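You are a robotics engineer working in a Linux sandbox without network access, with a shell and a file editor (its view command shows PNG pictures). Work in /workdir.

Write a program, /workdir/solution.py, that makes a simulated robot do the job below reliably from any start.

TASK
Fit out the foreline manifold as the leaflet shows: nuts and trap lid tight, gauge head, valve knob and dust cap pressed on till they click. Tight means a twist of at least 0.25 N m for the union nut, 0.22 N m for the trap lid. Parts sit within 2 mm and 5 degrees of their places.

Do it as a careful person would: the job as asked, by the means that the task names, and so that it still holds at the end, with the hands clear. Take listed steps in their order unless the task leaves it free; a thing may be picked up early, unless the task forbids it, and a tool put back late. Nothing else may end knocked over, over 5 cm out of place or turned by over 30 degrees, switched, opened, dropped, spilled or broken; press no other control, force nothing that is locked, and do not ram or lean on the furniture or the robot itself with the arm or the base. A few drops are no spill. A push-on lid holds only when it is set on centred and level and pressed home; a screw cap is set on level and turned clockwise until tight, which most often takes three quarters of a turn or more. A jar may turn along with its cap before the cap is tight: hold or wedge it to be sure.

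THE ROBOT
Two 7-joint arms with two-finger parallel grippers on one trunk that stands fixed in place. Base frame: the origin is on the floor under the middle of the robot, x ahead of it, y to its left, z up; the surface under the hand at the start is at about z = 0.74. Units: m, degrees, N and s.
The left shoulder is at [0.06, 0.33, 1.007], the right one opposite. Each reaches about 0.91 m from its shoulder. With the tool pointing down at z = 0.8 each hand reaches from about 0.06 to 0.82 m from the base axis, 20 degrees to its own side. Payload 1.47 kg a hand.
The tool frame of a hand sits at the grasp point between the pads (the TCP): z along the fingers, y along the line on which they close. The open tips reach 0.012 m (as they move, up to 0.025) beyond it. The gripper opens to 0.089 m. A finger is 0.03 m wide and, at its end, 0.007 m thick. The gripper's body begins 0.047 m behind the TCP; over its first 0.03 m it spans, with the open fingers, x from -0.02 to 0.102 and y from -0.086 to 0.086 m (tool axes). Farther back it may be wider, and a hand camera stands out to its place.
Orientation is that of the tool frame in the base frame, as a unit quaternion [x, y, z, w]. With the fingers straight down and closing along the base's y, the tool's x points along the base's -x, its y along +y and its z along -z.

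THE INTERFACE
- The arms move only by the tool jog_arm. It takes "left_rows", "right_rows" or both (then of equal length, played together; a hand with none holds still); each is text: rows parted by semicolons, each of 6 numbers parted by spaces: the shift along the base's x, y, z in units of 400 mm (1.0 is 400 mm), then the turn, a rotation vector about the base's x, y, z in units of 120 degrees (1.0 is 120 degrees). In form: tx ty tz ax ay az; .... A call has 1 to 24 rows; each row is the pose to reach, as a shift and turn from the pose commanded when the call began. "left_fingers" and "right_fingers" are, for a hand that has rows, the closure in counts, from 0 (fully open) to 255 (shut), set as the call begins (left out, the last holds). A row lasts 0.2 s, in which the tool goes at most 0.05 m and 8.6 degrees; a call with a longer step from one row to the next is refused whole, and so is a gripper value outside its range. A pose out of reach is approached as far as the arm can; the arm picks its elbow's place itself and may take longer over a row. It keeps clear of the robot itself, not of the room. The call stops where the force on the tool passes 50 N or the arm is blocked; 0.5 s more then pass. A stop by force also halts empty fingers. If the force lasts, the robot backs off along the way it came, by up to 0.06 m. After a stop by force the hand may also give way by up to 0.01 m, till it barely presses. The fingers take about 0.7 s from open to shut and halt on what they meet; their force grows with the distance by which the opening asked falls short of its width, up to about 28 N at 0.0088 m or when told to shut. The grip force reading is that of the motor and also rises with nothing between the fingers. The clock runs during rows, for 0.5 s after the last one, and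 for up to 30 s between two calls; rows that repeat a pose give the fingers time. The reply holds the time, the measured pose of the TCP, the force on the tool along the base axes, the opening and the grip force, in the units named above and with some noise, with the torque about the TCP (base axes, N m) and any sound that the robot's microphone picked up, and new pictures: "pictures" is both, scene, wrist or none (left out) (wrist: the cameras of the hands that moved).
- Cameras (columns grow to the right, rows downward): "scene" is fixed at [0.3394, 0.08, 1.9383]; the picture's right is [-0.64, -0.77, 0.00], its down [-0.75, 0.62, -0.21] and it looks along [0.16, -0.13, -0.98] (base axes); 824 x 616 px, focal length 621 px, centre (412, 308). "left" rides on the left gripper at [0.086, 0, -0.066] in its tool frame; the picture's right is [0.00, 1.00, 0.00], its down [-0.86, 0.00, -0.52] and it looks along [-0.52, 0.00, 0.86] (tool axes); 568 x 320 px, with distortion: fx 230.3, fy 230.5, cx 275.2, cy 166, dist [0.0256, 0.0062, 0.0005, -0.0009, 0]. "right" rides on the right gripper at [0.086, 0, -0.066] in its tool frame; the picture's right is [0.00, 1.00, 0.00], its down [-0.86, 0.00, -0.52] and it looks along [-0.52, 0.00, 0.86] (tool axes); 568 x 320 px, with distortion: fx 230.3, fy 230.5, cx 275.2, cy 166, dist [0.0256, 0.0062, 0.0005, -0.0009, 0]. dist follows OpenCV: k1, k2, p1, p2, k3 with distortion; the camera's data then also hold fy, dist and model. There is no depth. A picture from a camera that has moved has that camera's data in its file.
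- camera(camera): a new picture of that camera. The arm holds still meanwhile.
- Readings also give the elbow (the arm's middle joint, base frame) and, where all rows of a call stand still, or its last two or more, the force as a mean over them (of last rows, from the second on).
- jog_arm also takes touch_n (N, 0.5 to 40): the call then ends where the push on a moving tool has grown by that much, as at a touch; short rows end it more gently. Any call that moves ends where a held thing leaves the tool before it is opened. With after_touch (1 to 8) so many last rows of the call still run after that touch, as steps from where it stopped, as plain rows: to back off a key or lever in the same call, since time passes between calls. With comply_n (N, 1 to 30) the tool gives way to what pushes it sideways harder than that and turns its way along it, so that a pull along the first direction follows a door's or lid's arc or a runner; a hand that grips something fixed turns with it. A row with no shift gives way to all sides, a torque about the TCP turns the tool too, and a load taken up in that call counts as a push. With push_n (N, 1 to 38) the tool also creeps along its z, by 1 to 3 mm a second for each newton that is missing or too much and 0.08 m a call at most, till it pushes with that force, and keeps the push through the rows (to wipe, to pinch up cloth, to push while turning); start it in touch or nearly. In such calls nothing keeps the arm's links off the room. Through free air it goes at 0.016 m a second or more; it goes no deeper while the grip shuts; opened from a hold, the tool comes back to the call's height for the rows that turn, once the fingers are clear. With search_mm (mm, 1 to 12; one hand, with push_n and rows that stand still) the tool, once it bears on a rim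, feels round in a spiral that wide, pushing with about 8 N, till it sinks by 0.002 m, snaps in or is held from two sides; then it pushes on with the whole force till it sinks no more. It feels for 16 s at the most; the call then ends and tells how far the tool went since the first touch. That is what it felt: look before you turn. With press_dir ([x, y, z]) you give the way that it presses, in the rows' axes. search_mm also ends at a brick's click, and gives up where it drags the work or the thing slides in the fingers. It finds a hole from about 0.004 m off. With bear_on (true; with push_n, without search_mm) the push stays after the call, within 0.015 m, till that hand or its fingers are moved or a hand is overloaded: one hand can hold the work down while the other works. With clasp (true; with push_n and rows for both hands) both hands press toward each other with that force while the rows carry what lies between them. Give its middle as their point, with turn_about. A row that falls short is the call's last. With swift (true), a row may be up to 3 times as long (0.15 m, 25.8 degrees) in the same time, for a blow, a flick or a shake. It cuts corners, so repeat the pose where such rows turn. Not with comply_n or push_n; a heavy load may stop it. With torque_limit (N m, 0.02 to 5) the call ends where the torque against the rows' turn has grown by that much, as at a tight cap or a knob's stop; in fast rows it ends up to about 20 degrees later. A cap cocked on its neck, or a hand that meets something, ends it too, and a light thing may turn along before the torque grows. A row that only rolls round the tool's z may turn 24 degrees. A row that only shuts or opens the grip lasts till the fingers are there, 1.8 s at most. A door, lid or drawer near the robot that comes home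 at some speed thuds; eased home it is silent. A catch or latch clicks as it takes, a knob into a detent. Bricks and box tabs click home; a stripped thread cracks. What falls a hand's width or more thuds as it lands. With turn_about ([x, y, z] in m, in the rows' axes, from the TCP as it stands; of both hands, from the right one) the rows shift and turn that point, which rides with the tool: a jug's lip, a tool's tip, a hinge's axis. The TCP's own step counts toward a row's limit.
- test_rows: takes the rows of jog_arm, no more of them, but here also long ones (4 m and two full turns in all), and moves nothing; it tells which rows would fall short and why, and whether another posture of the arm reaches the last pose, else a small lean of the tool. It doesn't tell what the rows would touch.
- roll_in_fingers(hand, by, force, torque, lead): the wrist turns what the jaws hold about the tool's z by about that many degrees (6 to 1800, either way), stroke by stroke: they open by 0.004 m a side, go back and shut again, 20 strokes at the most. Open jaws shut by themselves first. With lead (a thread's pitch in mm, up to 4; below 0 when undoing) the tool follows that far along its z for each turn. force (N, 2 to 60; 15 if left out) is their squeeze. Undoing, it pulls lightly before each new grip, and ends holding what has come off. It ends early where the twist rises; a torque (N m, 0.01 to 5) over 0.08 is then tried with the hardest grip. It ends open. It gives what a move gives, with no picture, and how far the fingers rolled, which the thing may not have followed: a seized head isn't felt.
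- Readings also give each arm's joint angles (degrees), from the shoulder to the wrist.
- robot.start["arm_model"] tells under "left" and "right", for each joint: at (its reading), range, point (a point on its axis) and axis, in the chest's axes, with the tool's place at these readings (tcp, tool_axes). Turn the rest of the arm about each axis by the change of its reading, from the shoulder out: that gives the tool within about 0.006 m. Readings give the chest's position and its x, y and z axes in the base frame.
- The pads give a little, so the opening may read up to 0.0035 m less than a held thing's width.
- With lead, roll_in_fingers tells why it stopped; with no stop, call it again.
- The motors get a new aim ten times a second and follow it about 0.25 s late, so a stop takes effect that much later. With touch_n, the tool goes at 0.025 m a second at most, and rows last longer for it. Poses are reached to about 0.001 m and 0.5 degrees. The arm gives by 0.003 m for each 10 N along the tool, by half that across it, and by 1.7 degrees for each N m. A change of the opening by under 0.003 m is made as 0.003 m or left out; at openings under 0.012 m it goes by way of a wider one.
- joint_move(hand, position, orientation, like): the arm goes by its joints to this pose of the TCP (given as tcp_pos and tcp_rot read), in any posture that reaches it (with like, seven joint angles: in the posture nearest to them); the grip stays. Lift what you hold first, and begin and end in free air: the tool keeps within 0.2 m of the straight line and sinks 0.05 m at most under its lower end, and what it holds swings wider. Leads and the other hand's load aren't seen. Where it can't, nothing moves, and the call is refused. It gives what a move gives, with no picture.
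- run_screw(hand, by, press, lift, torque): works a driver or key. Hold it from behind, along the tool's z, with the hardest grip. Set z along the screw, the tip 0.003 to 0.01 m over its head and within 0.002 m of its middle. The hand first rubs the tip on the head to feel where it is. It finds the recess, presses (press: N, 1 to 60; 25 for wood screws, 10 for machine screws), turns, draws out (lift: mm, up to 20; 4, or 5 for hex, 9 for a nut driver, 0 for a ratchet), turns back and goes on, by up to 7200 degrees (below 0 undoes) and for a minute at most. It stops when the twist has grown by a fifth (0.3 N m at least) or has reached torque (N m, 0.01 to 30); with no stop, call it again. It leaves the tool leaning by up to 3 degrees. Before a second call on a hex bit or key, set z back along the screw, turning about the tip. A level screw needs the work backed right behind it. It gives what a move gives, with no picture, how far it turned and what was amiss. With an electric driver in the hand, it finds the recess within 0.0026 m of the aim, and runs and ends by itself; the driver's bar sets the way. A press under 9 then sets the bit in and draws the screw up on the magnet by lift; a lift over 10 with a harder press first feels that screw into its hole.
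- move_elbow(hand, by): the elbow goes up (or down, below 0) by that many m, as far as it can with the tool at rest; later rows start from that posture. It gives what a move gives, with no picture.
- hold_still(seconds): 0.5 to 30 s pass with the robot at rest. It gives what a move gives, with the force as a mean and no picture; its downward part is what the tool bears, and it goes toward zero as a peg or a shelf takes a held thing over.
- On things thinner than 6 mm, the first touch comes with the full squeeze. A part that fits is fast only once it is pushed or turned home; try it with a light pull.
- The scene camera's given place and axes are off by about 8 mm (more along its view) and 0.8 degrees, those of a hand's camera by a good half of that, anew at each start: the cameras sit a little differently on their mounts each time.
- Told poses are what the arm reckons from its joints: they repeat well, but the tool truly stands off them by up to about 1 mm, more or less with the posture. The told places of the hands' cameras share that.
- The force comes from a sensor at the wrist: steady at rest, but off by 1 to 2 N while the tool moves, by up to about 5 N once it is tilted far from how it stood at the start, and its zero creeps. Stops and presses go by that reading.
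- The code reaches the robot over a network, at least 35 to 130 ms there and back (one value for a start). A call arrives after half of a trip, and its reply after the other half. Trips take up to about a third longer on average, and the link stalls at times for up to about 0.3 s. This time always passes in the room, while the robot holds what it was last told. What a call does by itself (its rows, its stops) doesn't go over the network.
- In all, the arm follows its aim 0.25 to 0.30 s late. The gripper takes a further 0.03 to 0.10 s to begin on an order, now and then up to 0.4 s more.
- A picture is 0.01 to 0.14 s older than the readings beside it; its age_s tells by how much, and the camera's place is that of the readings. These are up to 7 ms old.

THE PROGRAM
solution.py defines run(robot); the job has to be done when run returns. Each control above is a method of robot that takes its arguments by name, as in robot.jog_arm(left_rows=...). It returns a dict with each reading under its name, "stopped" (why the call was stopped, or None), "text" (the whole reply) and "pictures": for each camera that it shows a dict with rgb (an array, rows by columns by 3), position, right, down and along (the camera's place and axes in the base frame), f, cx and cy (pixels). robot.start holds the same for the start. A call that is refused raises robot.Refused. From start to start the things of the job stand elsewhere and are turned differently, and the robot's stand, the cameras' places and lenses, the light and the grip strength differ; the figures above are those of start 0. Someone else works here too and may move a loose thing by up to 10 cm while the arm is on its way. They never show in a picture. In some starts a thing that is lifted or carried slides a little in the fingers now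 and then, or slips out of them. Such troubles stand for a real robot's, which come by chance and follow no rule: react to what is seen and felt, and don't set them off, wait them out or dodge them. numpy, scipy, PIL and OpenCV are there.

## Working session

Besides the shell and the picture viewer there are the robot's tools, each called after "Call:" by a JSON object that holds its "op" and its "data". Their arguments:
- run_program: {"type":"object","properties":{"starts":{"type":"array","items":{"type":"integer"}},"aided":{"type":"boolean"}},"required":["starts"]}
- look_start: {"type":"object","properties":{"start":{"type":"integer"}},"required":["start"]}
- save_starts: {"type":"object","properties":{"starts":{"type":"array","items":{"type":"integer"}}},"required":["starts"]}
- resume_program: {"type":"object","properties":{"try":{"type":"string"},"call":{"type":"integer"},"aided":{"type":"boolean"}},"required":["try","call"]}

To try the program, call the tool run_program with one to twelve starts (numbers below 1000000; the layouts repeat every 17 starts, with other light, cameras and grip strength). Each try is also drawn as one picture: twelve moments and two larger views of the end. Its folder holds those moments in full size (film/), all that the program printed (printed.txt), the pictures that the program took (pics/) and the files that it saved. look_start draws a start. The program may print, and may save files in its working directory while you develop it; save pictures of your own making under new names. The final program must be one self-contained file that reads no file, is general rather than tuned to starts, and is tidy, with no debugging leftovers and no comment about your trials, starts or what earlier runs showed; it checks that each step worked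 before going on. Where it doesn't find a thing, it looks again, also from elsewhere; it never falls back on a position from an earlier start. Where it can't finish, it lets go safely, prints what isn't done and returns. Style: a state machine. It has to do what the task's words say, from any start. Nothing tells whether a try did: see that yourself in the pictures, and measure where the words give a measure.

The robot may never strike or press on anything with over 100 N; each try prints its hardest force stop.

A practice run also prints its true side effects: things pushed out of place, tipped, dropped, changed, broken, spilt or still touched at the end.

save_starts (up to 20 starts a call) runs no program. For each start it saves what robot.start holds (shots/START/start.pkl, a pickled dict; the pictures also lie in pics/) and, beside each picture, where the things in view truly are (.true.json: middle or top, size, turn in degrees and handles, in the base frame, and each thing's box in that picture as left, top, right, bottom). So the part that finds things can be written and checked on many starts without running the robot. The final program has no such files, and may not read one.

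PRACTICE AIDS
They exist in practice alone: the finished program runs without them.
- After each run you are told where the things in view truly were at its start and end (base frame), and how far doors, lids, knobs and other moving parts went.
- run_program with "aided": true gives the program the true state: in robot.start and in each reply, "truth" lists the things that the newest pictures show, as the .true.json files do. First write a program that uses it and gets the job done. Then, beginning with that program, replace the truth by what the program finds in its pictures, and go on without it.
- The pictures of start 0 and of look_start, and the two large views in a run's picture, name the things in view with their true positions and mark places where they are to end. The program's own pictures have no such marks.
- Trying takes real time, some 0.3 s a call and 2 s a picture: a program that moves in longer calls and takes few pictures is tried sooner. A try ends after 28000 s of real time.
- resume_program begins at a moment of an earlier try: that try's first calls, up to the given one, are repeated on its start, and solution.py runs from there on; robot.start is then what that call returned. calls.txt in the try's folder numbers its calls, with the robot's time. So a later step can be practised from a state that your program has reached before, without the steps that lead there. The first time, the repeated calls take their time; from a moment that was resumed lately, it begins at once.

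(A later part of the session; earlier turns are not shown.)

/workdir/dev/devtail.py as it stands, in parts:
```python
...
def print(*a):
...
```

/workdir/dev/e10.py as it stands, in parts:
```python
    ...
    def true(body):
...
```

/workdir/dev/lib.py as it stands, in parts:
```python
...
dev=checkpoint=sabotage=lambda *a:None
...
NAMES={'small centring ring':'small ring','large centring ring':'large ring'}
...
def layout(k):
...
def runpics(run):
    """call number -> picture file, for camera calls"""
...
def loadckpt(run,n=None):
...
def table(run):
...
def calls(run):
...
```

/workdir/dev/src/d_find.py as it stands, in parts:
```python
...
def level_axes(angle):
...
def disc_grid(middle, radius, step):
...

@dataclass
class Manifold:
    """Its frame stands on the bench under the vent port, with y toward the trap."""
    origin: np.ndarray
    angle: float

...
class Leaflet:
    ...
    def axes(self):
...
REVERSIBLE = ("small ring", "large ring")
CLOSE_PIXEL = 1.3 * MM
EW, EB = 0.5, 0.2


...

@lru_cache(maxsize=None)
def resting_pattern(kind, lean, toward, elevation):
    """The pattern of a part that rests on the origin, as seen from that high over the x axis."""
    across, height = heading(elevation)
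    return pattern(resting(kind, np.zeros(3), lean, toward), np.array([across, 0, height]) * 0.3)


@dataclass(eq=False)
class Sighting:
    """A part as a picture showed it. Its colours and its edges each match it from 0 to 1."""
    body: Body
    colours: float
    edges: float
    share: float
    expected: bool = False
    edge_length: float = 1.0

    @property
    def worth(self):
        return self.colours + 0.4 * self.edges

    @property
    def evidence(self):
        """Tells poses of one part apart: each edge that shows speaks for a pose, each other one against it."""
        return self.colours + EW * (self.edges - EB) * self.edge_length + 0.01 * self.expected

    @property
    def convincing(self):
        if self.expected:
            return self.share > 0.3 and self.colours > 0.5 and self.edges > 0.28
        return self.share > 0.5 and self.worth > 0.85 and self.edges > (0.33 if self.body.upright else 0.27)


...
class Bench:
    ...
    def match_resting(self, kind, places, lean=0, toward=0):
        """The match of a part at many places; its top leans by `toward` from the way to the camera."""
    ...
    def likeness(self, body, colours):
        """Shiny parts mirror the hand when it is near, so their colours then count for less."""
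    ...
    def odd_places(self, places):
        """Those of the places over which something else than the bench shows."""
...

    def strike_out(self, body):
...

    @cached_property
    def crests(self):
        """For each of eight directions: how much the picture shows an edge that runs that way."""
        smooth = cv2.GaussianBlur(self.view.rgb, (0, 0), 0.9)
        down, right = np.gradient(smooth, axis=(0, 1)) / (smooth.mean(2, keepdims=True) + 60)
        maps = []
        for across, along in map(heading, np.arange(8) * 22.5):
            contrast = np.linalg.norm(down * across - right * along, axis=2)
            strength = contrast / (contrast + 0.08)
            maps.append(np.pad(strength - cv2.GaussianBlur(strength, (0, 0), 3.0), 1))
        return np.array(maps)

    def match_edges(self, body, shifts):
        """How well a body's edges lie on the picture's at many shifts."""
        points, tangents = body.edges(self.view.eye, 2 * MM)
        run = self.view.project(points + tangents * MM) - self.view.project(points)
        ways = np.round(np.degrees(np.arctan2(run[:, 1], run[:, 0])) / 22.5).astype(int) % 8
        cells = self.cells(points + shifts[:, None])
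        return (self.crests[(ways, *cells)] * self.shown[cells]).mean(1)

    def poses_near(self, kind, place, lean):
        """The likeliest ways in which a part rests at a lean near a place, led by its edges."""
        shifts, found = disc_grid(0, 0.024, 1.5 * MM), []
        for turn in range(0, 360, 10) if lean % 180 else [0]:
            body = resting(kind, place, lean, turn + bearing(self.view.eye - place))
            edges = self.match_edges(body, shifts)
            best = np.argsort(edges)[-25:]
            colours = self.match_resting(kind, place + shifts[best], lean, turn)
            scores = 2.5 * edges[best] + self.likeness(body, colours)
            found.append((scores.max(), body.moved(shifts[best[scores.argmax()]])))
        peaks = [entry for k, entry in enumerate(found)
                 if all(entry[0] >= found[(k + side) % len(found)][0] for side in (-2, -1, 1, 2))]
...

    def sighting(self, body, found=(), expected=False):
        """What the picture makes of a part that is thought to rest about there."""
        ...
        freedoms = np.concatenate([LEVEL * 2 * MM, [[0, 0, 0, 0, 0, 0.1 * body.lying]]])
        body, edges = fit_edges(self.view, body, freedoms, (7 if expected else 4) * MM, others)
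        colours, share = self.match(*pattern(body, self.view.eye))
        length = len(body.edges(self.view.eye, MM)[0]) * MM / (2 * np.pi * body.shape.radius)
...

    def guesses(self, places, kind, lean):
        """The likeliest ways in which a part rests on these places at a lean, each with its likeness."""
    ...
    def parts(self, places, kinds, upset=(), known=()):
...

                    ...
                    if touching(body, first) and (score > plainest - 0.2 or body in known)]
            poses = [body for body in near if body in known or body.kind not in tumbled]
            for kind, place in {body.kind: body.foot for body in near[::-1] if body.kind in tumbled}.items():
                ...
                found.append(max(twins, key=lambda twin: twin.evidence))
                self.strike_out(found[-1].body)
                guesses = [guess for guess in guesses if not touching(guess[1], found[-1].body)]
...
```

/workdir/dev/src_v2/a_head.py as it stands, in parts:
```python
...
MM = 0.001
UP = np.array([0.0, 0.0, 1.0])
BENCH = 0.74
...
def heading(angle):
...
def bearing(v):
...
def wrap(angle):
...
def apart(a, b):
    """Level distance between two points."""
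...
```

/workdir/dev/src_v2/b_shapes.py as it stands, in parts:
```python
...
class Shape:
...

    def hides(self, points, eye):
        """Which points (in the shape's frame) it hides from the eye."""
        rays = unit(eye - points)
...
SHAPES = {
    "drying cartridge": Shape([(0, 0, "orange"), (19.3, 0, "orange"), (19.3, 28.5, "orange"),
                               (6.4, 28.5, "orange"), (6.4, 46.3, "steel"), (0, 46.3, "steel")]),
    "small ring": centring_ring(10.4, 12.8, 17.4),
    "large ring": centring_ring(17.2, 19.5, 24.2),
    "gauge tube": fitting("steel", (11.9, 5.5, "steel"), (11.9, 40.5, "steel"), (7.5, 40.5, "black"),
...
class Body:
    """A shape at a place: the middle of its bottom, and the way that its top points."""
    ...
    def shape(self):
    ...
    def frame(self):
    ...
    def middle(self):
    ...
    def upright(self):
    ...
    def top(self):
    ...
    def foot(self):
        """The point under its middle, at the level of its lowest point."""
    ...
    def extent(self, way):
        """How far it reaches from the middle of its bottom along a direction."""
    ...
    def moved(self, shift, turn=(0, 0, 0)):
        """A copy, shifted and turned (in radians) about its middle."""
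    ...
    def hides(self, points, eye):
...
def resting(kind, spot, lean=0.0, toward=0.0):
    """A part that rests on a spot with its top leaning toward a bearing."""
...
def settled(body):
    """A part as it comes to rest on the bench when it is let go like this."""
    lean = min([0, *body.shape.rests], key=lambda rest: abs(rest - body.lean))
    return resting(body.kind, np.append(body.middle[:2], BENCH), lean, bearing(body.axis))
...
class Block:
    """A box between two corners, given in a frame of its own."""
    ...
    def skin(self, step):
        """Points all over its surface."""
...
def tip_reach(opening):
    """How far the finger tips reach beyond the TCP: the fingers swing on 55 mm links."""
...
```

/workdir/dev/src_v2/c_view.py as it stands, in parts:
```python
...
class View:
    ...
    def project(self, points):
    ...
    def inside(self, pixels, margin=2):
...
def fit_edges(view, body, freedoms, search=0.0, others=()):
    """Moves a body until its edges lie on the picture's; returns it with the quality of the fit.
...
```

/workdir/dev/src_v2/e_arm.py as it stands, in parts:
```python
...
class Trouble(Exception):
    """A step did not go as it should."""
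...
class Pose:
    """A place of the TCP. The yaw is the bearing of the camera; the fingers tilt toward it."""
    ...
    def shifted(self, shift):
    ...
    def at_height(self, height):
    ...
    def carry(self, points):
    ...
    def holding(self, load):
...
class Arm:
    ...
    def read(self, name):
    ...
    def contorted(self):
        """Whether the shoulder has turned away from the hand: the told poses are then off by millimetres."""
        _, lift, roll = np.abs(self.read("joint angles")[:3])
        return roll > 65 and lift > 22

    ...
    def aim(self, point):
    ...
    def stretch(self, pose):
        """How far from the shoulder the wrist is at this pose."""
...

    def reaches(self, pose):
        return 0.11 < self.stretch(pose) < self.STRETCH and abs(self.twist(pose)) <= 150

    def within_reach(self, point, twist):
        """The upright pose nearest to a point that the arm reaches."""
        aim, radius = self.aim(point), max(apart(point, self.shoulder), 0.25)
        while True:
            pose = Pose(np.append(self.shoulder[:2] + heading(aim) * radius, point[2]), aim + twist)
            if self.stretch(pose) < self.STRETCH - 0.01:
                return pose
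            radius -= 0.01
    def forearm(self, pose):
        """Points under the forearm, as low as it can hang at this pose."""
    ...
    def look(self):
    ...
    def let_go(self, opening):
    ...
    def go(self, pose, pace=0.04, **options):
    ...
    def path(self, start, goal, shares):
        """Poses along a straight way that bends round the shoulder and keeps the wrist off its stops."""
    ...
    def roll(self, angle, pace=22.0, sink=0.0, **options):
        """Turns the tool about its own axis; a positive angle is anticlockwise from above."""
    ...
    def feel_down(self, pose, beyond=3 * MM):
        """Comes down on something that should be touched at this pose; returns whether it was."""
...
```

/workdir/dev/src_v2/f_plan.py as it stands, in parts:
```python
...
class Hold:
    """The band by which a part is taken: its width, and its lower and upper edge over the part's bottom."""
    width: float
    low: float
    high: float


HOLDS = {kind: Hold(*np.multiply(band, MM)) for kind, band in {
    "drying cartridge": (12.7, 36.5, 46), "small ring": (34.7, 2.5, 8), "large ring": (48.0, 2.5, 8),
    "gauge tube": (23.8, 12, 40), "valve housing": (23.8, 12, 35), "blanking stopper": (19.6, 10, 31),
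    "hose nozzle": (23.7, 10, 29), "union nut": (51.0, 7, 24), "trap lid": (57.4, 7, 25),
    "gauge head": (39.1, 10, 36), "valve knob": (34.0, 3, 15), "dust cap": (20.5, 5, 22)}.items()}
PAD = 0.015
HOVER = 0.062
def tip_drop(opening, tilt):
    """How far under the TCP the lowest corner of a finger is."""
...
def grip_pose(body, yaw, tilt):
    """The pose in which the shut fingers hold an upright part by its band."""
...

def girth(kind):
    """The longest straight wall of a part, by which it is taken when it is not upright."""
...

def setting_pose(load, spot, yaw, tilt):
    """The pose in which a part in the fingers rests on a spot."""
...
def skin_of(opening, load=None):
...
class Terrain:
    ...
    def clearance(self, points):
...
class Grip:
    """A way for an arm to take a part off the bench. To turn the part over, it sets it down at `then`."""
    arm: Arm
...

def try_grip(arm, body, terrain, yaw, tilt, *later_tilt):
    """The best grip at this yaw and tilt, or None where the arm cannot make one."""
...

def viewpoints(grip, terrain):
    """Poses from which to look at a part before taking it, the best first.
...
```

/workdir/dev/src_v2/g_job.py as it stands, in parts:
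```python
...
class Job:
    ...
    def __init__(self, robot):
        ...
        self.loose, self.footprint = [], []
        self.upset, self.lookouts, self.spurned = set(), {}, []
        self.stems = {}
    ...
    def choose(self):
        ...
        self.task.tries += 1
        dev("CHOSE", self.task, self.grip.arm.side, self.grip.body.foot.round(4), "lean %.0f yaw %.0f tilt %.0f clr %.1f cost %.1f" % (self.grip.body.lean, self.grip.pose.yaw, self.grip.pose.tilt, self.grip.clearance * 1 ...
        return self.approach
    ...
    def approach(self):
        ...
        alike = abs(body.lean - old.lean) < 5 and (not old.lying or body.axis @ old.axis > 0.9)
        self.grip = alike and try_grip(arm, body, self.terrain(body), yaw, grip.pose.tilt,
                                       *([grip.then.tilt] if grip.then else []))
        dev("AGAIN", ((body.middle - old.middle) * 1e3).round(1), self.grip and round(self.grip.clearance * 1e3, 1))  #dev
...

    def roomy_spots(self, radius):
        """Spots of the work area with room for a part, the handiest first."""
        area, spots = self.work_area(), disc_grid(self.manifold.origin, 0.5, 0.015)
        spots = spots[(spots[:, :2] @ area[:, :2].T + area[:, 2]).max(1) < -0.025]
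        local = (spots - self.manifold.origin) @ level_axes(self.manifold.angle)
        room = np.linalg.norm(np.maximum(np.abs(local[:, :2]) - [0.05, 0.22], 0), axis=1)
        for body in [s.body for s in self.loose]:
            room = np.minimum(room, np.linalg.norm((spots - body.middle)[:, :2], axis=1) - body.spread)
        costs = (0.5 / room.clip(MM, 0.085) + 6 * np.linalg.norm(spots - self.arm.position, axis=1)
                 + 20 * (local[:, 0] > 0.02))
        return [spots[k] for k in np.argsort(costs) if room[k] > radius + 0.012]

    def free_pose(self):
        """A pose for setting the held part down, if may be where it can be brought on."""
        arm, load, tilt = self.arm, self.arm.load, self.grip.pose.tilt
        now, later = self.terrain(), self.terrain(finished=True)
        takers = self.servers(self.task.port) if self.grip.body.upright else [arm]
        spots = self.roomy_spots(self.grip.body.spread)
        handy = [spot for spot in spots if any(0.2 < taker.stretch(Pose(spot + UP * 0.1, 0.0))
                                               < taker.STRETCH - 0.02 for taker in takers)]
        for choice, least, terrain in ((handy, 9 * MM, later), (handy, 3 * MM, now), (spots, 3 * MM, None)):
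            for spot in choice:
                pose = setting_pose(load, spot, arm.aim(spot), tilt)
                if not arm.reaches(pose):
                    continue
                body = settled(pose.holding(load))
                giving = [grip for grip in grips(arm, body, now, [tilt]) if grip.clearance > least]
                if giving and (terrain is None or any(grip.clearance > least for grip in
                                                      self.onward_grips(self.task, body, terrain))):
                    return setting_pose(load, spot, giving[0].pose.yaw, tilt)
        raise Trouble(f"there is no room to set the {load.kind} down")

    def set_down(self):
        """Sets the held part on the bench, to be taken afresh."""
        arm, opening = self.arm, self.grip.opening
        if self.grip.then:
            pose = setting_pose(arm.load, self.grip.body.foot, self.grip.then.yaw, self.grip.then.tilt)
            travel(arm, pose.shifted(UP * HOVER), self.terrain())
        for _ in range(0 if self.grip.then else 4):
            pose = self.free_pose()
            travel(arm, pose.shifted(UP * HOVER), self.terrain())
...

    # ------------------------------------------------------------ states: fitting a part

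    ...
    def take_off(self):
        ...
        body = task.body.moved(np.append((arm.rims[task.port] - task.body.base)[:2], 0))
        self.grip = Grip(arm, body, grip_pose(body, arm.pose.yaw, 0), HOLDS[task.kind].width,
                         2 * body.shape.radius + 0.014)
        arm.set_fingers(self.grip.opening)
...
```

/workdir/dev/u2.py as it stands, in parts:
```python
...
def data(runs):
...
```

```bash
cd /workdir/dev; cat > u5.py <<'EOF'
from u2 import *
run,n=sys.argv[1],int(sys.argv[2]); d=[d for d in data([run]) if d[1]==n][0]; _,n,kind,xy,lean,b=d
C,P,job=calls(run),runpics(run),loadckpt(run); v=getview(run,n,job,C,P); true=resting(kind,np.array([*xy,BENCH]),lean,b); B=mkbench(job,v)
pl=disc_grid(true.foot,0.07,4*MM); pl=B.odd_places(pl[v.inside(v.project(pl))])
f=lambda b:(round(b.lean),round(wrap(bearing(b.axis)-bearing(true.axis))),round(apart(b.middle,true.middle)*1e3,1))
s=B.sighting(true); print('true',round(s.colours,2),round(s.edges,2),round(s.evidence,3),B.match_edges(true,np.zeros((1,3))))
G=sorted([g for L in [0]+SHAPES[kind].rests for g in B.guesses(pl,kind,L)],key=lambda g:-g[0])[:2]
for sc,g in G:
    print(round(sc,2),f(g),[(f(s.body),round(s.colours,2),round(s.edges,2),round(float(s.evidence),3)) for L in [0]+SHAPES[kind].rests for s in map(B.sighting,B.poses_near(kind,g.foot,L))])
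EOF
python u5.py 020_start45 146; python u5.py 020_start36 220
```

```text
true 0.9 0.52 1.321 [0.1756]
0.87 (180, -19, 6.3) [((0, 176, 12.3), 0.74, 0.21, 0.75), ((90, 5, 1.2), 0.86, 0.43, 1.162), ((90, -180, 17.4), 0.87, 0.47, 1.186), ((90, 67, 9.3), 0.78, 0.15, 0.736), ((126, 7, 1.3), 0.78, 0.26, 0.843), ((126, -94, 11.3), 0.78, 0.19, 0.777), ((126, 97, 11.8), 0.76, 0.2, 0.757), ((180, -23, 4.0), 0.81, 0.27, 0.867)]
0.85 (90, 10, 1.0) [((0, 176, 9.6), 0.78, 0.21, 0.793), ((90, 0, 0.5), 0.9, 0.52, 1.314), ((90, -180, 17.4), 0.87, 0.47, 1.181), ((90, 69, 9.3), 0.78, 0.17, 0.75), ((126, -1, 1.4), 0.79, 0.27, 0.863), ((126, -101, 11.7), 0.8, 0.17, 0.764), ((126, 98, 12.0), 0.75, 0.22, 0.772), ((180, -32, 4.0), 0.81, 0.27, 0.867)]
true 0.76 0.46 1.198 [0.124]
0.82 (180, 40, 33.1) [((0, 0, 32.3), 0.57, 0.15, 0.477), ((103, 52, 49.0), 0.72, 0.16, 0.655), ((103, -81, 49.8), 0.74, 0.09, 0.551), ((103, -110, 43.2), 0.67, 0.12, 0.53), ((180, 40, 49.9), 0.76, 0.09, 0.586)]
0.77 (0, 0, 1.0) [((0, 0, 0.0), 0.76, 0.46, 1.198), ((103, -77, 22.1), 0.65, 0.12, 0.498), ((103, -133, 12.5), 0.56, 0.22, 0.581), ((103, 36, 23.1), 0.62, 0.12, 0.484), ((180, 46, 22.5), 0.6, 0.15, 0.521)]
```

```bash
cd /workdir/dev; python - <<'EOF'
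p='src/d_find.py'; s=open(p).read()
a=s.index('            poses = [body for body in near if body in known or body.kind not in tumbled]'); b=s.index('                self.strike_out(found[-1].body)')
s=s[:a]+'''            expected = {body.kind for body in near if body in known}
            rivals = [self.sighting(body, found, body in known) for body in near if body in known or body.upright]
            for kind in tumbled:
                rivals += [self.sighting(body, found, kind in expected)
                           for body in self.poses_near([body for body in near if body.kind == kind])]
            rivals = [rival for rival in rivals if rival.convincing]
            guesses = [guess for guess in guesses if guess[1] not in near]
            if rivals:
                best = max(rivals, key=lambda rival: rival.worth + 0.04 * rival.expected)
                twins = [rival for rival in rivals if rival.body.kind == best.body.kind]
                found.append(max(twins, key=lambda twin: twin.evidence + 0.02 * any(
                    body.axis @ twin.body.axis > 0.9 for body in near if body in known)))
'''+s[b:]
a=s.index('    def poses_near(self, kind'); b=s.index('    def sighting(self, body')
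s=s[:a]+'''    def poses_near(self, guesses):
        """The likeliest ways, upright or not, in which a part rests near some rough guesses."""
        if not guesses:
            return []
        kind, place, poses = guesses[0].kind, guesses[0].foot, []
        shifts = disc_grid(0, 0.05, 1.5 * MM)
        shifts = shifts[np.min([np.linalg.norm(place + shifts - body.foot, axis=1) for body in guesses], 0) < 0.02]
        for lean in [0, *SHAPES[kind].rests]:
            found = []
            for turn in range(0, 360, 10) if lean % 180 else [0]:
                body = resting(kind, place, lean, turn + bearing(self.view.eye - place))
                edges = self.match_edges(body, shifts)
                best = np.argsort(edges)[-25:]
                colours = self.match_resting(kind, place + shifts[best], lean, turn)
                scores = 2.5 * edges[best] + self.likeness(body, colours)
                found.append((scores.max(), body.moved(shifts[best[scores.argmax()]])))
            peaks = [entry for k, entry in enumerate(found)
                     if all(entry[0] >= found[(k + side) % len(found)][0] for side in (-2, -1, 1, 2))]
            poses += [body for _, body in sorted(peaks, key=lambda entry: -entry[0])[:3]]
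        return poses

'''+s[b:]
s=s.replace('''        body, edges = fit_edges(self.view, body, freedoms, (7 if expected else 4) * MM, others)
''','''        body, edges = max((fit_edges(self.view, body.moved(0, UP * turn), freedoms,
                                     (7 if expected else 4) * MM, others)
                           for turn in ((-0.07, 0, 0.07) if body.lying else [0])), key=lambda fit: fit[1])
''')
s=s.replace(" * self.edge_length + 0.01 * self.expected"," * self.edge_length")
s=s.replace("EW * (self.edges - EB)","0.5 * (self.edges - 0.2)").replace("EW, EB = 0.5, 0.2\n","")
s=s.replace("return self.share > 0.5 and self.worth > 0.85 and self.edges > (0.33 if self.body.upright else 0.27)","return self.share > 0.5 and self.worth > (0.85 if self.body.upright else 0.8) and self.edges > 0.33")
open(p,'w').write(s)
EOF
time python u3.py
```

```text
34 99 gauge head 90 share 1.00 px 1.1 [('gauge head', 90, -180, 0.9, 1.02, 0.52)] 0.5s
36 125 union nut 90 share 1.00 px 0.6 [('union nut', 90, 180, 1.2, 0.94, 0.63)] 1.8s
36 138 union nut 90 share 1.00 px 1.4 [('union nut', 90, -180, 1.2, 0.92, 0.63)] 1.3s
37 105 valve knob 90 share 1.00 px 0.7 [('valve knob', 90, -180, 0.3, 0.94, 0.43)] 0.5s
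37 109 valve knob 90 share 1.00 px 1.1 [('valve knob', 90, 178, 0.9, 0.93, 0.45)] 0.5s
40 111 union nut 90 share 1.00 px 1.1 [('union nut', 90, 180, 0.4, 0.98, 0.56)] 0.8s
40 228 gauge tube 103 share 1.00 px 1.1 [] 0.8s
40 236 gauge tube 103 share 1.00 px 0.8 [] 1.7s
105 113 1.2607338512893271
real	1m18.038s
user	2m27.206s
sys	0m0.813s
```

```bash
cd /workdir/dev; cat > dr.py <<'EOF'
from lib import *
for run in sys.argv[1:]:
    run=os.path.basename(run)
    if not os.path.exists(f'../runs/{run}/truth.log'): continue
    T,C=table(run),calls(run); m=layout(int(run.split('start')[1]))[0]
    for l in open(f'../runs/{run}/log.txt'):
        if ' HELD ' in l: n0=int(l.split()[0]); kind=l.split(' HELD ')[1].split(' w ')[0]
        if 'left the fingers' in l and 'PRINT' in l:
            n=int(l.split()[0]); p0=C[n0][1]; p=C[max(k for k in C if k<=n)][1]; end=None
            before=[t[1] for k in sorted(T) if k<=n0 for t in T[k] if NAMES.get(t[0],t[0])==kind]
            for k in [k for k in sorted(T) if k>n+1][:12]:
                c=[t for t in T[k] if NAMES.get(t[0],t[0])==kind and not any(apart(t[1],b)<0.002 for b in before[-60:])]
                if c: end=min(c,key=lambda t:apart(t[1],p)); break
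            print(run,kind,'calls +%d'%(n-n0),'moved %.0f up %.0f'%(apart(p,p0)*1e3,(p[2]-p0[2])*1e3),'rel',((p-m.origin)[:2]*1e3).round(),'->',end and ('rel',((np.array(end[1])-m.origin)*1e3).round(),'tilt',end[2],'off %.0f'%(apart(end[1],p)*1e3)))
EOF
python dr.py ../runs/016_* ../runs/019_*
```

```text
016_start1 drying cartridge calls +1 moved 0 up 84 rel [ 17. 298.] -> ('rel', array([ 25., 302.,  23.]), 'tilt', 0, 'off 9')
016_start1 union nut calls +1 moved 1 up 117 rel [-133.   90.] -> ('rel', array([-157.,  140.,   12.]), 'tilt', 0, 'off 56')
016_start10 gauge tube calls +1 moved 0 up 123 rel [ 211. -242.] -> ('rel', array([ 303., -224.,   26.]), 'tilt', 0, 'off 94')
016_start4 gauge tube calls +1 moved 0 up 92 rel [-131. -106.] -> ('rel', array([-171.,  -93.,   26.]), 'tilt', 0, 'off 42')
019_start20 small ring calls +1 moved 1 up 75 rel [-74. 170.] -> ('rel', array([-76., 166.,   5.]), 'tilt', 0, 'off 5')
019_start20 small ring calls +2 moved 259 up 77 rel [  1. -80.] -> ('rel', array([ -8., -74.,  55.]), 'tilt', 0, 'off 11')
019_start21 small ring calls +2 moved 100 up 84 rel [-50. 140.] -> ('rel', array([-88., 191.,   5.]), 'tilt', 0, 'off 63')
019_start21 union nut calls +1 moved 0 up 123 rel [-132.  180.] -> ('rel', array([-127.,  165.,   12.]), 'tilt', 0, 'off 16')
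019_start21 union nut calls +1 moved 0 up 122 rel [ 99. 174.] -> ('rel', array([101., 176.,  12.]), 'tilt', 0, 'off 3')
019_start21 valve knob calls +2 moved 152 up 124 rel [ -45. -228.] -> ('rel', array([ -74., -264.,    8.]), 'tilt', 180, 'off 46')
019_start22 union nut calls +1 moved 0 up 124 rel [-206.  158.] -> None
019_start23 union nut calls +1 moved 1 up 117 rel [-175.  136.] -> ('rel', array([-184.,  130.,   12.]), 'tilt', 0, 'off 11')
019_start23 union nut calls +2 moved 0 up 61 rel [-104.  300.] -> ('rel', array([-123.,  289.,   12.]), 'tilt', 0, 'off 22')
019_start26 union nut calls +2 moved 207 up 75 rel [-135.  -15.] -> ('rel', array([-121.,   33.,   12.]), 'tilt', 0, 'off 50')
019_start26 union nut calls +1 moved 1 up 61 rel [-132.  383.] -> ('rel', array([-104.,  428.,   12.]), 'tilt', 0, 'off 53')
```

```bash
cd /workdir/dev; python - <<'EOF'
def sub(p,a,b,new):
    s=open(p).read(); i=s.index(a); j=s.index(b,i); open(p,'w').write(s[:i]+new+s[j:])
def rep(p,a,b):
    s=open(p).read(); assert s.count(a)==1,(a,s.count(a)); open(p,'w').write(s.replace(a,b))
B,F,E,G,D='src/b_shapes.py','src/f_plan.py','src/e_arm.py','src/g_job.py','src/d_find.py'
sub(B,'    @cached_property\n    def rests','    def hides(self, points, eye):\n        """Which','''    @cached_property
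    def centre(self):
        """The height of its centre of mass."""
        weight = self.solid @ np.arange(self.solid.shape[1])
        return np.average(np.arange(len(weight)), weights=weight) * self.CELL

    @cached_property
    def rests(self):
        """The leans, other than upright, at which it can lie on a level top."""
        both = np.concatenate([self.corners, self.corners * [-1, 1]]) - [0, self.centre]
        hull, leans = both[ConvexHull(both).vertices], []
        for corner, run in zip(hull, np.roll(hull, -1, 0) - hull):
            length = np.linalg.norm(run)
            if length > 0.01 and -2 * MM < -corner @ run / length < length + 2 * MM:
                leans.append(round(bearing(run)) % 360)
        return sorted(lean for lean in leans if 0 < lean <= 180)

    def falls_to(self, lean):
        """The lean at which it comes to rest when it is let go on the bench at another."""
        cos, sin = heading(lean)
        radius, height = self.corners[(self.corners @ [sin, -cos]).argmax()]
        sense = 1 if (self.centre - height) * sin > radius * cos else -1
        return min([0, *self.rests], key=lambda rest: abs(rest - lean) + 360 * ((rest - lean) * sense < -3))

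    def radius_at(self, heights):
        """Its greatest radius within 2 mm of each of these heights."""
        radii = (self.solid * np.arange(self.solid.shape[1])).max(1) * self.CELL
        radii = ndimage.maximum_filter1d(np.pad(radii, 10), 17)
        return np.interp(heights / self.CELL + 11, np.arange(len(radii)), radii)

''')
sub(B,'    lean = min([0, *body.shape.rests]','\n\n\n@dataclass\nclass Block','    return resting(body.kind, np.append(body.middle[:2], BENCH), body.shape.falls_to(body.lean),\n                   bearing(body.axis))')
sub(F,'def girth(kind):','def setting_pose','''@lru_cache(maxsize=None)
def pinch(kind, lean, tilts):
    """How an upset part is held well at both tilts of the tool: its place in the tool's frame, and its width.

    The lean, at the first tilt, is toward the camera. The pads stay off the bench and off a flange.
    """
    shape, (cos, sin), best = SHAPES[kind], heading(lean), (3 * MM, None)
    frames = [Pose(np.zeros(3), 0.0, tilt).axes for tilt in tilts]
    part = Body(kind, np.zeros(3), np.array([sin, 0, cos]) @ frames[0])
    shifts = np.stack(np.meshgrid(np.arange(-20, 21), 0, np.arange(-25, 9)), -1).reshape(-1, 1, 3) * MM
    for (radius, low), (_, length) in zip(shape.corners, shape.runs):
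        if length < 5 * MM:
            continue
        tip = UP * tip_reach(2 * radius)
        finger = Block(tip, np.eye(3), (-PAD, 0, -0.05), (PAD, 1e-6, 0)).skin(4 * MM)
        wall = np.outer(np.linspace(low, low + length, 25), part.axis)
        bases = tip + shifts - wall[12]
        along = (finger - bases) @ part.axis
        aside, wider = np.linalg.norm(np.cross(finger - bases, part.axis), axis=2), shape.radius_at(along)
        flange = ((wider > radius + MM) & (aside < wider)).any(1)
        over = np.min([((finger - bases) @ frame[2]).min(1) + part.extent(-frame[2]) for frame in frames], 0)
        line = bases + wall - tip
        depth = np.minimum(PAD - np.abs(line[..., 0]), -line[..., 2]).clip(0, 5 * MM).mean(1) / (5 * MM)
        worth = depth * length + 0.3 * np.minimum(over, 5 * MM) - 0.02 * np.abs(shifts[:, 0, 0])
        worth[flange | (over < 2 * MM)] = 0
        if worth.max() > best[0]:
            best = worth.max(), (Body(kind, bases[worth.argmax(), 0], part.axis), 2 * radius)
    return best[1]


''')
rep(F,'''To turn the part over, it sets it down at `then`."""''','''To turn it over, it sets it down at a later tilt."""''')
rep(F,'''    width: float
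    opening: float = 0.0
    then: Pose = None
''','''    width: float
    later_tilt: float = 0.0
    opening: float = 0.0
''')
sub(F,'def try_grip(','def viewpoints','''def hand_clearance(arm, pose, skin, terrain):
    return terrain.clearance(np.concatenate([pose.carry(skin), arm.forearm(pose)]))


def try_grip(arm, body, terrain, yaw, tilt, later_tilt):
    """The best grip at this yaw and tilt, or None where the arm cannot make one."""
    if body.upright:
        plain = Grip(arm, body, grip_pose(body, yaw, tilt), HOLDS[body.kind].width, later_tilt)
    else:
        lean = round(body.lean) * (1 if body.axis[:2] @ heading(yaw) >= 0 else -1)
        held, pose = pinch(body.kind, lean, (tilt, later_tilt)), Pose(body.base, yaw, tilt)
        if held is None:
            return None
        plain = Grip(arm, body, pose.shifted(-pose.axes @ held[0].base), held[1], later_tilt)
    if not arm.lifts_from(plain.pose):
        return None
    wide, found = 2 * body.shape.radius if plain.low_down else plain.width, []
    asides = (0, 7 * MM, -7 * MM) if tilt == 0 and not body.lying else (0,)
    for aside, play in itertools.product(asides, (0.016, 0.009)):
        grip = replace(plain, pose=plain.pose.shifted(plain.pose.axes[:, 0] * aside), opening=wide + play)
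        lowest = grip.pose.at_height(BENCH + tip_drop(grip.opening, tilt)) if grip.low_down else grip.pose
        grip.clearance = hand_clearance(arm, lowest, skin_of(grip.opening), terrain)
        if grip.clearance > 2.5 * MM:
            grip.cost = (60 * MM / min(grip.clearance, 0.016) + abs(tilt) * (0.3 if tilt == later_tilt else 0.05)
                         + max(abs(arm.twist(grip.pose)) - 110, 0) / 12 + abs(wrap(yaw - arm.pose.yaw)) / 120
                         + 1.5 * (play < 0.012) + 5 * bool(aside))
            found.append(grip)
        if grip.clearance > 8 * MM:
            break
    return min(found, key=lambda grip: grip.cost, default=None)


def grip_yaws(arm, body, step):
    if body.lying:
        return bearing(body.axis) + np.array([0, 180])
    return arm.aim(body.middle) + np.arange(-140, 141, step)


def grips(arm, body, terrain, tilts):
    """The ways to take a part at the least tilt that allows a good one, the best first."""
    found = []
    for tilt in tilts:
        found += filter(None, (try_grip(arm, body, terrain, yaw, tilt, tilt) for yaw in grip_yaws(arm, body, 10)))
        if any(grip.clearance > 8 * MM for grip in found):
            break
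    return sorted(found, key=lambda grip: grip.cost)


def turning_grips(arm, body, terrain):
    """The ways to take an upset part so that a change of the hand's tilt turns it toward upright."""
    found = []
    for yaw, low, high in itertools.product(grip_yaws(arm, body, 20), (0, -15, -30), (45, 62)):
        lean = abs(round(body.lean) - high + low)
        rest = body.shape.falls_to(lean)
        if rest < body.lean - 30 and all(body.shape.falls_to(abs(lean + off)) == rest for off in (-8, 8)):
            backward = body.lying and body.axis[:2] @ heading(yaw) < 0
            grip = try_grip(arm, body, terrain, yaw, *((high, low) if backward else (low, high)))
            if grip:
                grip.cost += abs(lean - rest) / 5
                found.append(grip)
    return sorted(found, key=lambda grip: grip.cost)


def landings(arm, spot, tilt, opening, terrain, least):
    """The poses at a tilt in which an arm can set its load on a spot."""
    for twist in (0, 40, -40, 75, -75, 120, -120):
        pose = setting_pose(arm.load, spot, arm.aim(spot) + twist, tilt)
        if arm.lifts_from(pose) and hand_clearance(arm, pose, skin_of(opening, arm.load), terrain) > least:
            yield pose


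''')
sub(E,'    def reaches(self, pose):','    def within_reach','''    def reaches(self, pose):
        """Whether the arm reaches a pose in its plain posture: the more the tool tilts, the less it may twist."""
        wrist = pose.position - self.WRIST_BACK * pose.axes[:, 2]
        return (apart(wrist, self.shoulder) > 0.19 and self.stretch(pose) < self.STRETCH
                and abs(self.twist(pose)) <= np.interp(abs(pose.tilt), (10, 30, 45, 62), (150, 135, 80, 45)))

    def lifts_from(self, pose):
        return self.reaches(pose) and self.reaches(pose.shifted(UP * 0.08))

''')
rep(E,'''        _, lift, roll = np.abs(self.read("joint angles")[:3])
        return roll > 65 and lift > 22''','''        _, lift, roll, _, forearm_roll = np.abs(self.read("joint angles")[:5])
        return (roll > 65 and lift > 22) or forearm_roll > 130''')
rep(E,'"""Whether the shoulder has turned away from the hand: the told poses are then off by millimetres."""','"""Whether the shoulder or the wrist has turned over: the told poses are then off by millimetres."""')
rep(G,'''try_grip(arm, body, self.terrain(body), yaw, grip.pose.tilt,
                                       *([grip.then.tilt] if grip.then else []))''','try_grip(arm, body, self.terrain(body), yaw, grip.pose.tilt, grip.later_tilt)')
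rep(G,'self.grip.then and self.grip.then.tilt)','self.grip.later_tilt)')
rep(G,'''HOLDS[task.kind].width,
                         2 * body.shape.radius + 0.014)''','''HOLDS[task.kind].width,
                         opening=2 * body.shape.radius + 0.014)''')
sub(G,'    def roomy_spots','    # ------------------------------------------------------------ states: fitting','''    def roomy_spots(self, radius):
        """Spots of the work area with room for a part, the handiest first."""
        area, spots = self.work_area(), disc_grid(self.manifold.origin, 0.5, 0.018)
        spots = spots[(spots[:, :2] @ area[:, :2].T + area[:, 2]).max(1) < -0.025]
        local = (spots - self.manifold.origin) @ level_axes(self.manifold.angle)
        room = np.linalg.norm(np.maximum(np.abs(local[:, :2]) - [0.05, 0.22], 0), axis=1)
        for body in [s.body for s in self.loose] + self.barred:
            room = np.minimum(room, np.linalg.norm((spots - body.middle)[:, :2], axis=1) - body.spread)
        costs = (0.5 / room.clip(MM, 0.085) + 6 * np.linalg.norm(spots - self.arm.position, axis=1)
                 + 20 * (local[:, 0] > 0.02))
        return [spots[k] for k in np.argsort(costs) if room[k] > radius + 0.012]

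    def free_pose(self):
        """A pose for setting the held part down, if may be where it can be brought on."""
        arm, grip = self.arm, self.grip
        now, later, spots = self.terrain(), self.terrain(finished=True), self.roomy_spots(grip.body.spread)
        demands = ((9 * MM, later), (3 * MM, now), (3 * MM, None))
        for tilt, (least, terrain) in itertools.product((grip.later_tilt, grip.pose.tilt), demands):
            for spot in spots:
                for pose in landings(arm, spot, tilt, grip.opening, now, least):
                    body = settled(pose.holding(arm.load))
                    if terrain is None or any(onward.clearance > least
                                              for onward in self.onward_grips(self.task, body, terrain)):
                        return pose
                    if not body.lying:
                        break
        raise Trouble(f"there is no room to set the {arm.load.kind} down")

    def set_down(self):
        """Sets the held part on a spot that it has seen to be free, to be taken afresh."""
        arm, opening, pose = self.arm, self.grip.opening, self.free_pose()
        place = settled(pose.holding(arm.load))
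        self.barred.append(place)
        travel(arm, pose.shifted(UP * HOVER), self.terrain())
        if pose.tilt < 50:
            self.survey(arm.look(), place.middle, 0.11, [arm.held, arm.held.moved(-UP * 0.012)])
            if self.terrain().clearance(pose.carry(skin_of(opening, arm.load))) < 2 * MM:
                raise Trouble("something stands where the bench seemed free")
        touched = arm.feel_down(pose, 4 * MM)
        dev("DOWN", touched, arm.held.foot.round(4), round(arm.held.lean), round(pose.tilt), round(arm.twist(pose)), arm.read("joint angles"))  #dev
        if not touched or arm.held.foot[2] > BENCH + 0.018:
            arm.go(pose.shifted(UP * HOVER))
            raise Trouble("the bench is not free there")
        if self.misfit and arm.held.foot[2] < self.level + 1.2 * MM:
            self.note_misfit()
        self.misfit = False
        self.barred.pop()
        self.loose.append(Sighting(settled(arm.held), 1.0, 0.7, 1.0))
        arm.let_go(opening)
        arm.go(pose.shifted(UP * HOVER), 0.02)
        return self.choose

''')
rep(G,'self.upset, self.lookouts, self.spurned = set(), {}, []','self.upset, self.lookouts = set(), {}\n        self.spurned, self.barred, self.refuted = [], [], []')
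EOF
python -c "
from lib import *
for k in HOLDS:
    s=SHAPES[k]
    if k in REVERSIBLE: continue
    f=[s.falls_to(l) for l in range(181)]; print(k,s.rests,[(l,f[l]) for l in range(1,181) if f[l]!=f[l-1]])
    for L in s.rests:
        o=[]
        for low,high in itertools.product((0,-15,-30),(45,62)):
            lean=abs(L-high+low); rest=s.falls_to(lean)
            if rest<L-30 and all(s.falls_to(abs(lean+x))==rest for x in (-8,8)): o.append((low,high,rest,*[(lambda p:p and round(p[1]*1e3))(pinch(k,L*sg,(low,high)[::sg])) for sg in (1,-1)]))
        print('   ',L,'plain',(lambda p:p and round(p[1]*1e3))(pinch(k,L,(0,0))),o)
"; cat p2.py
```

```text
drying cartridge [90, 126, 180] [(51, 90), (123, 126), (169, 180)]
    90 plain 39 [(0, 62, 0, 39, 39), (-15, 45, 0, 39, 39), (-15, 62, 0, 39, 39), (-30, 45, 0, 39, 39), (-30, 62, 0, 39, 39)]
    126 plain 39 [(0, 45, 90, 39, 39), (0, 62, 90, 39, 39), (-15, 45, 90, 39, 39), (-30, 62, 0, 39, 39)]
    180 plain 39 [(0, 45, 126, 39, 39), (-15, 62, 90, 39, 39), (-30, 45, 90, 39, 39), (-30, 62, 90, 39, 39)]
gauge tube [103, 180] [(44, 103), (167, 180)]
    103 plain 24 [(-15, 62, 0, 24, 24), (-30, 45, 0, 24, 24), (-30, 62, 0, 24, 24)]
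    180 plain 40 [(0, 45, 103, 40, 40), (0, 62, 103, 40, 24), (-15, 45, 103, 40, 40), (-15, 62, 103, 40, 24), (-30, 45, 103, 40, 40), (-30, 62, 103, 40, 24)]
valve housing [105] [(50, 105)]
    105 plain 24 [(-15, 62, 0, 24, 24), (-30, 45, 0, 24, 24), (-30, 62, 0, 24, 24)]
blanking stopper [111, 180] [(58, 111), (152, 180)]
    111 plain 20 [(0, 62, 0, 20, 40), (-15, 62, 0, 20, 20), (-30, 45, 0, 20, 40), (-30, 62, 0, 20, 20)]
    180 plain 40 [(0, 45, 111, 40, 40), (0, 62, 111, 40, 40), (-15, 45, 111, 40, 40), (-15, 62, 111, 40, 40), (-30, 45, 111, 40, 40), (-30, 62, 111, 40, 40)]
hose nozzle [106, 180] [(49, 106), (169, 180)]
    106 plain 24 [(-15, 62, 0, 24, 24), (-30, 45, 0, 24, 24), (-30, 62, 0, 24, 24)]
    180 plain 40 [(0, 45, 106, 40, 40), (0, 62, 106, 40, 24), (-15, 45, 106, 40, 40), (-15, 62, 106, 40, 24), (-30, 45, 106, 40, 40), (-30, 62, 106, 40, 24)]
union nut [90, 180] [(61, 90), (110, 180)]
    90 plain 52 [(0, 45, 0, 52, 52), (0, 62, 0, 52, 52), (-15, 45, 0, 52, 52), (-15, 62, 0, 52, 52), (-30, 45, 0, 52, 52), (-30, 62, 0, 52, 52)]
    180 plain 52 [(-30, 62, 90, 52, 52)]
trap lid [90, 129, 180] [(52, 90), (95, 129), (136, 180)]
    90 plain 58 [(0, 62, 0, 58, 58), (-15, 45, 0, 58, 58), (-15, 62, 0, 58, 58), (-30, 45, 0, 58, 58), (-30, 62, 0, 58, 58)]
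    129 plain 58 [(0, 45, 90, 58, 58), (0, 62, 90, 58, 58), (-15, 45, 90, 58, 58), (-30, 62, 0, 58, 58)]
    180 plain 58 [(0, 62, 129, 58, 58), (-15, 45, 129, 58, 58), (-15, 62, 129, 58, 58), (-30, 45, 129, 58, 58)]
gauge head [90, 180] [(46, 90), (131, 180)]
    90 plain 39 [(0, 62, 0, 39, 39), (-15, 45, 0, 39, 39), (-15, 62, 0, 39, 39), (-30, 45, 0, 39, 39), (-30, 62, 0, 39, 39)]
    180 plain 39 [(0, 62, 90, 39, 39), (-15, 45, 90, 39, 39), (-15, 62, 90, 39, 39), (-30, 45, 90, 39, 39), (-30, 62, 90, 39, 39)]
valve knob [90, 180] [(66, 90), (113, 180)]
    90 plain 34 [(0, 45, 0, 34, 34), (0, 62, 0, 34, 34), (-15, 45, 0, 34, 34), (-15, 62, 0, 34, 34), (-30, 45, 0, 34, 34), (-30, 62, 0, 34, 34)]
    180 plain 34 [(-15, 62, 90, 34, 34), (-30, 62, 90, 34, 34)]
dust cap [90, 180] [(40, 90), (134, 180)]
    90 plain 21 [(0, 62, 0, 21, 21), (-15, 45, 0, 21, 21), (-15, 62, 0, 21, 21), (-30, 45, 0, 21, 21), (-30, 62, 0, 21, 21)]
    180 plain 21 [(0, 62, 90, 21, 21), (-15, 45, 90, 21, 21), (-15, 62, 90, 21, 21), (-30, 45, 90, 21, 21), (-30, 62, 90, 21, 21)]
from p1 import *
import copy
rng=np.random.default_rng(int(sys.argv[1])); STEP={k:s for s,k,p in LEAFLET_STEPS}; res=[]
for k in range(int(sys.argv[1])%2,17,2):
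    base=mkjob(k); out=[]
    for kind in rng.choice([q for q in HOLDS if 'ring' not in q],4,replace=False):
        job=mkjob(k); t0=time.time()
        for t in job.tasks:
            if t.step<STEP[kind]:
                t.body=job.on_port(t,FITS[t.kind].home); t.done=True; job.loose=[s for s in job.loose if s.body.kind!=t.kind]
        task=[t for t in job.tasks if t.kind==kind][0]; old=[s for s in job.loose if s.body.kind==kind][0]; job.loose.remove(old)
        lean=rng.choice([r for r in SHAPES[kind].rests if r<180 or kind in('union nut','trap lid','gauge head','valve knob','dust cap')])
        while True:
            b=resting(kind,old.body.base+np.append(heading(rng.uniform(0,360))*rng.uniform(0.01,0.09),0),lean,rng.uniform(0,360))
            if job.terrain().clearance(b.edges(b.middle+UP,0.004)[0])>1*MM: break
        log=[]
        for it in range(8):
            job.loose.append(Sighting(b,1,0.7,1))
            if b.upright: break
            job.task=task; opts=[(job.price(g),task,g,True) for g in job.onward_grips(task,b,job.terrain(b))]
            if not any(o[0]<18 for o in opts): opts+=job.relays(task,b)
            if not opts: log.append('NOGRIP r%.2f'%min(apart(a.shoulder,b.middle) for a in job.arms)); break
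            g=job.grip=min(opts,key=lambda o:o[0])[2]; arm=job.arm=g.arm; setpose(arm,g.pose); arm.take_up(b); job.loose=job.loose_but(b)
            if g.then: pose=g.then; log.append('T%d>%d'%(g.pose.tilt,g.then.tilt))
            else:
                try: pose=job.free_pose(); log.append('R%d'%g.pose.tilt)
                except Trouble: log.append('NOROOM'); break
            b=settled(pose.holding(arm.load)); arm.load=None; setpose(arm,pose)
        res.append(b.upright); out.append('%s%d:%s%s %.0fs'%(kind.split()[1],lean,','.join(log),'' if b.upright else ' !!',time.time()-t0))
    print(k,' | '.join(out),flush=True)
print(np.mean(res))
```

```bash
cd /workdir/dev; python - <<'EOF'
s=open('p2.py').read()
a=s.index("            if g.then:"); b=s.index("            b=settled(")
s=s[:a]+"""            try: pose=job.free_pose(); log.append('%d>%d%s'%(g.pose.tilt,pose.tilt,'' if pose.tilt==g.later_tilt else 'NOLAND'))
            except Trouble: log.append('NOROOM'); break
"""+s[b:]
open('p2.py','w').write(s)
EOF
cat p1.py | head -30; (timeout 550 python p2.py 0 > /tmp/p20.txt 2>&1 &) ; timeout 550 python p2.py 1 > /tmp/p21.txt 2>&1; sleep 5; cat /tmp/p20.txt /tmp/p21.txt
```

```text
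from lib import *
EX=pickle.load(open('extra.pkl','rb'))
class Fake:
    Refused=KeyError
    def __init__(s,d): s.start=d
def mkjob(k):
    d,_=shot(k,'scene'); job=Job(Fake(d)); job.manifold,job.leaflet=layout(k)[:2]
    B=[]
    for s in (k,k+17,k+34):
        for cam in ('scene','left','right'):
            for b in truth_bodies(shot(s,cam)[1]):
                if not any(apart(b.base,o.base)<0.01 for o in B): B.append(b)
    for kind in ('trap lid','dust cap'):
        if not any(b.kind==kind for b in B): B.append(Body(kind,np.append(EX[k,kind][:2],BENCH)))
    job.loose=[Sighting(b,1,0.7,1) for b in B]; job.footprint=[b.base for b in B]
    for arm in job.arms:
        for p in PORTS:
            if job.serves(arm,p): so=job.manifold.socket(p); arm.rims[p]=np.append(so.base[:2],so.top)
    job.arm=job.arms[0]; return job
def setpose(arm,pose):
    arm.readings[arm.side+'_tcp_pos']=pose.position; arm.readings[arm.side+'_tcp_rot']=Rotation.from_matrix(pose.axes).as_quat()
if __name__=='__main__':
  for k in map(int,sys.argv[1:]):
    job=mkjob(k); t0=time.time(); out=[]; worst=99; n=len(job.loose); tmax=0
    while True:
        t1=time.time()
        try: st=job.choose()
        except Trouble as e: out.append('!!'+str(e)); break
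        if st is None: break
        if st!=job.approach: out.append('!!'+st.__name__+str(job.task)); break
0 housing105:45>-30 2s | nozzle106:5>5,-15>62 4s | nut90:NOGRIP r0.67 !! 1s | head180:-30>62,0>62 5s
2 nozzle106:0>0,-30>62 0s | cartridge126:0>45,-30>62 1s | cap180:-30>62,-15>62 1s | head180:-30>62,-15>62 1s
4 knob180:-30>62,-30>62 2s | nut180:-30>62,-15>62 1s | head180:-30>62,0>62 2s | cartridge126:0>45,-15>62 0s
6 nozzle106:45>-30 0s | nut180:-30>62,-15>62 1s | housing105:-15>62 0s | tube103:-15>62 1s
8 lid180:0>62,0>45,-15>62 3s | stopper111:0>62 1s | cap90:0>62 0s | nut180:-30>62,-15>62 1s
10 head180:-30>62,0>62 3s | knob180:-30>62,0>62 3s | lid180:0>62,0>45,-30>62 2s | cap180:-30>62,-30>62 3s
12 knob180:-30>62,-30>62 2s | nut90:-15>62 1s | tube103:-15>62 0s | cartridge90:-30>62 0s
14 housing105:-30>62 0s | knob180:-30>62,0>62 2s | stopper111:-30>62 0s | cap180:-30>62,0>62 2s
16 cartridge90:NOGRIP r0.62 !! 2s | nozzle106:10>10,-15>62 0s | tube103:-15>62 3s | knob180:-30>62,-15>62 2s
0.9444444444444444
1 lid180:0>62,0>45,0>62 3s | nozzle106:-30>62 3s | cap180:-30>62,0>62 1s | stopper111:0>62 2s
3 knob90:-30>62 2s | cap180:25>25,-30>62,-15>62 5s | stopper111:-15>62 1s | nut90:NOGRIP r0.71 !! 1s
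5 nut180:-30>62,-15>62 1s | stopper111:-15>62 0s | housing105:NOGRIP r0.53 !! 3s | head180:-30>62,0>62 2s
7 lid180:0>62,0>45,-30>62 2s | nut180:-30>62,-15>62 1s | cartridge126:0>45,-15>62 1s | head180:-30>62,-15>62 3s
9 cartridge126:15>15,0>45,-15>62 2s | nozzle106:-15>62 0s | knob180:-30>62,-15>62 3s | stopper111:-30>62 1s
11 cartridge90:NOGRIP r0.45 !! 2s | tube103:-30>62 1s | nut180:-30>62,0>62 1s | lid129:45>0,45>-30 0s
13 tube103:45>-30 3s | knob90:-30>62 1s | cap90:0>62 1s | lid129:NOGRIP r0.60 !! 2s
15 stopper111:20>20,-15>62 1s | tube103:30>30,-15>62 0s | housing105:-15>62 0s | cartridge90:NOGRIP r0.74 !! 0s
0.84375
```

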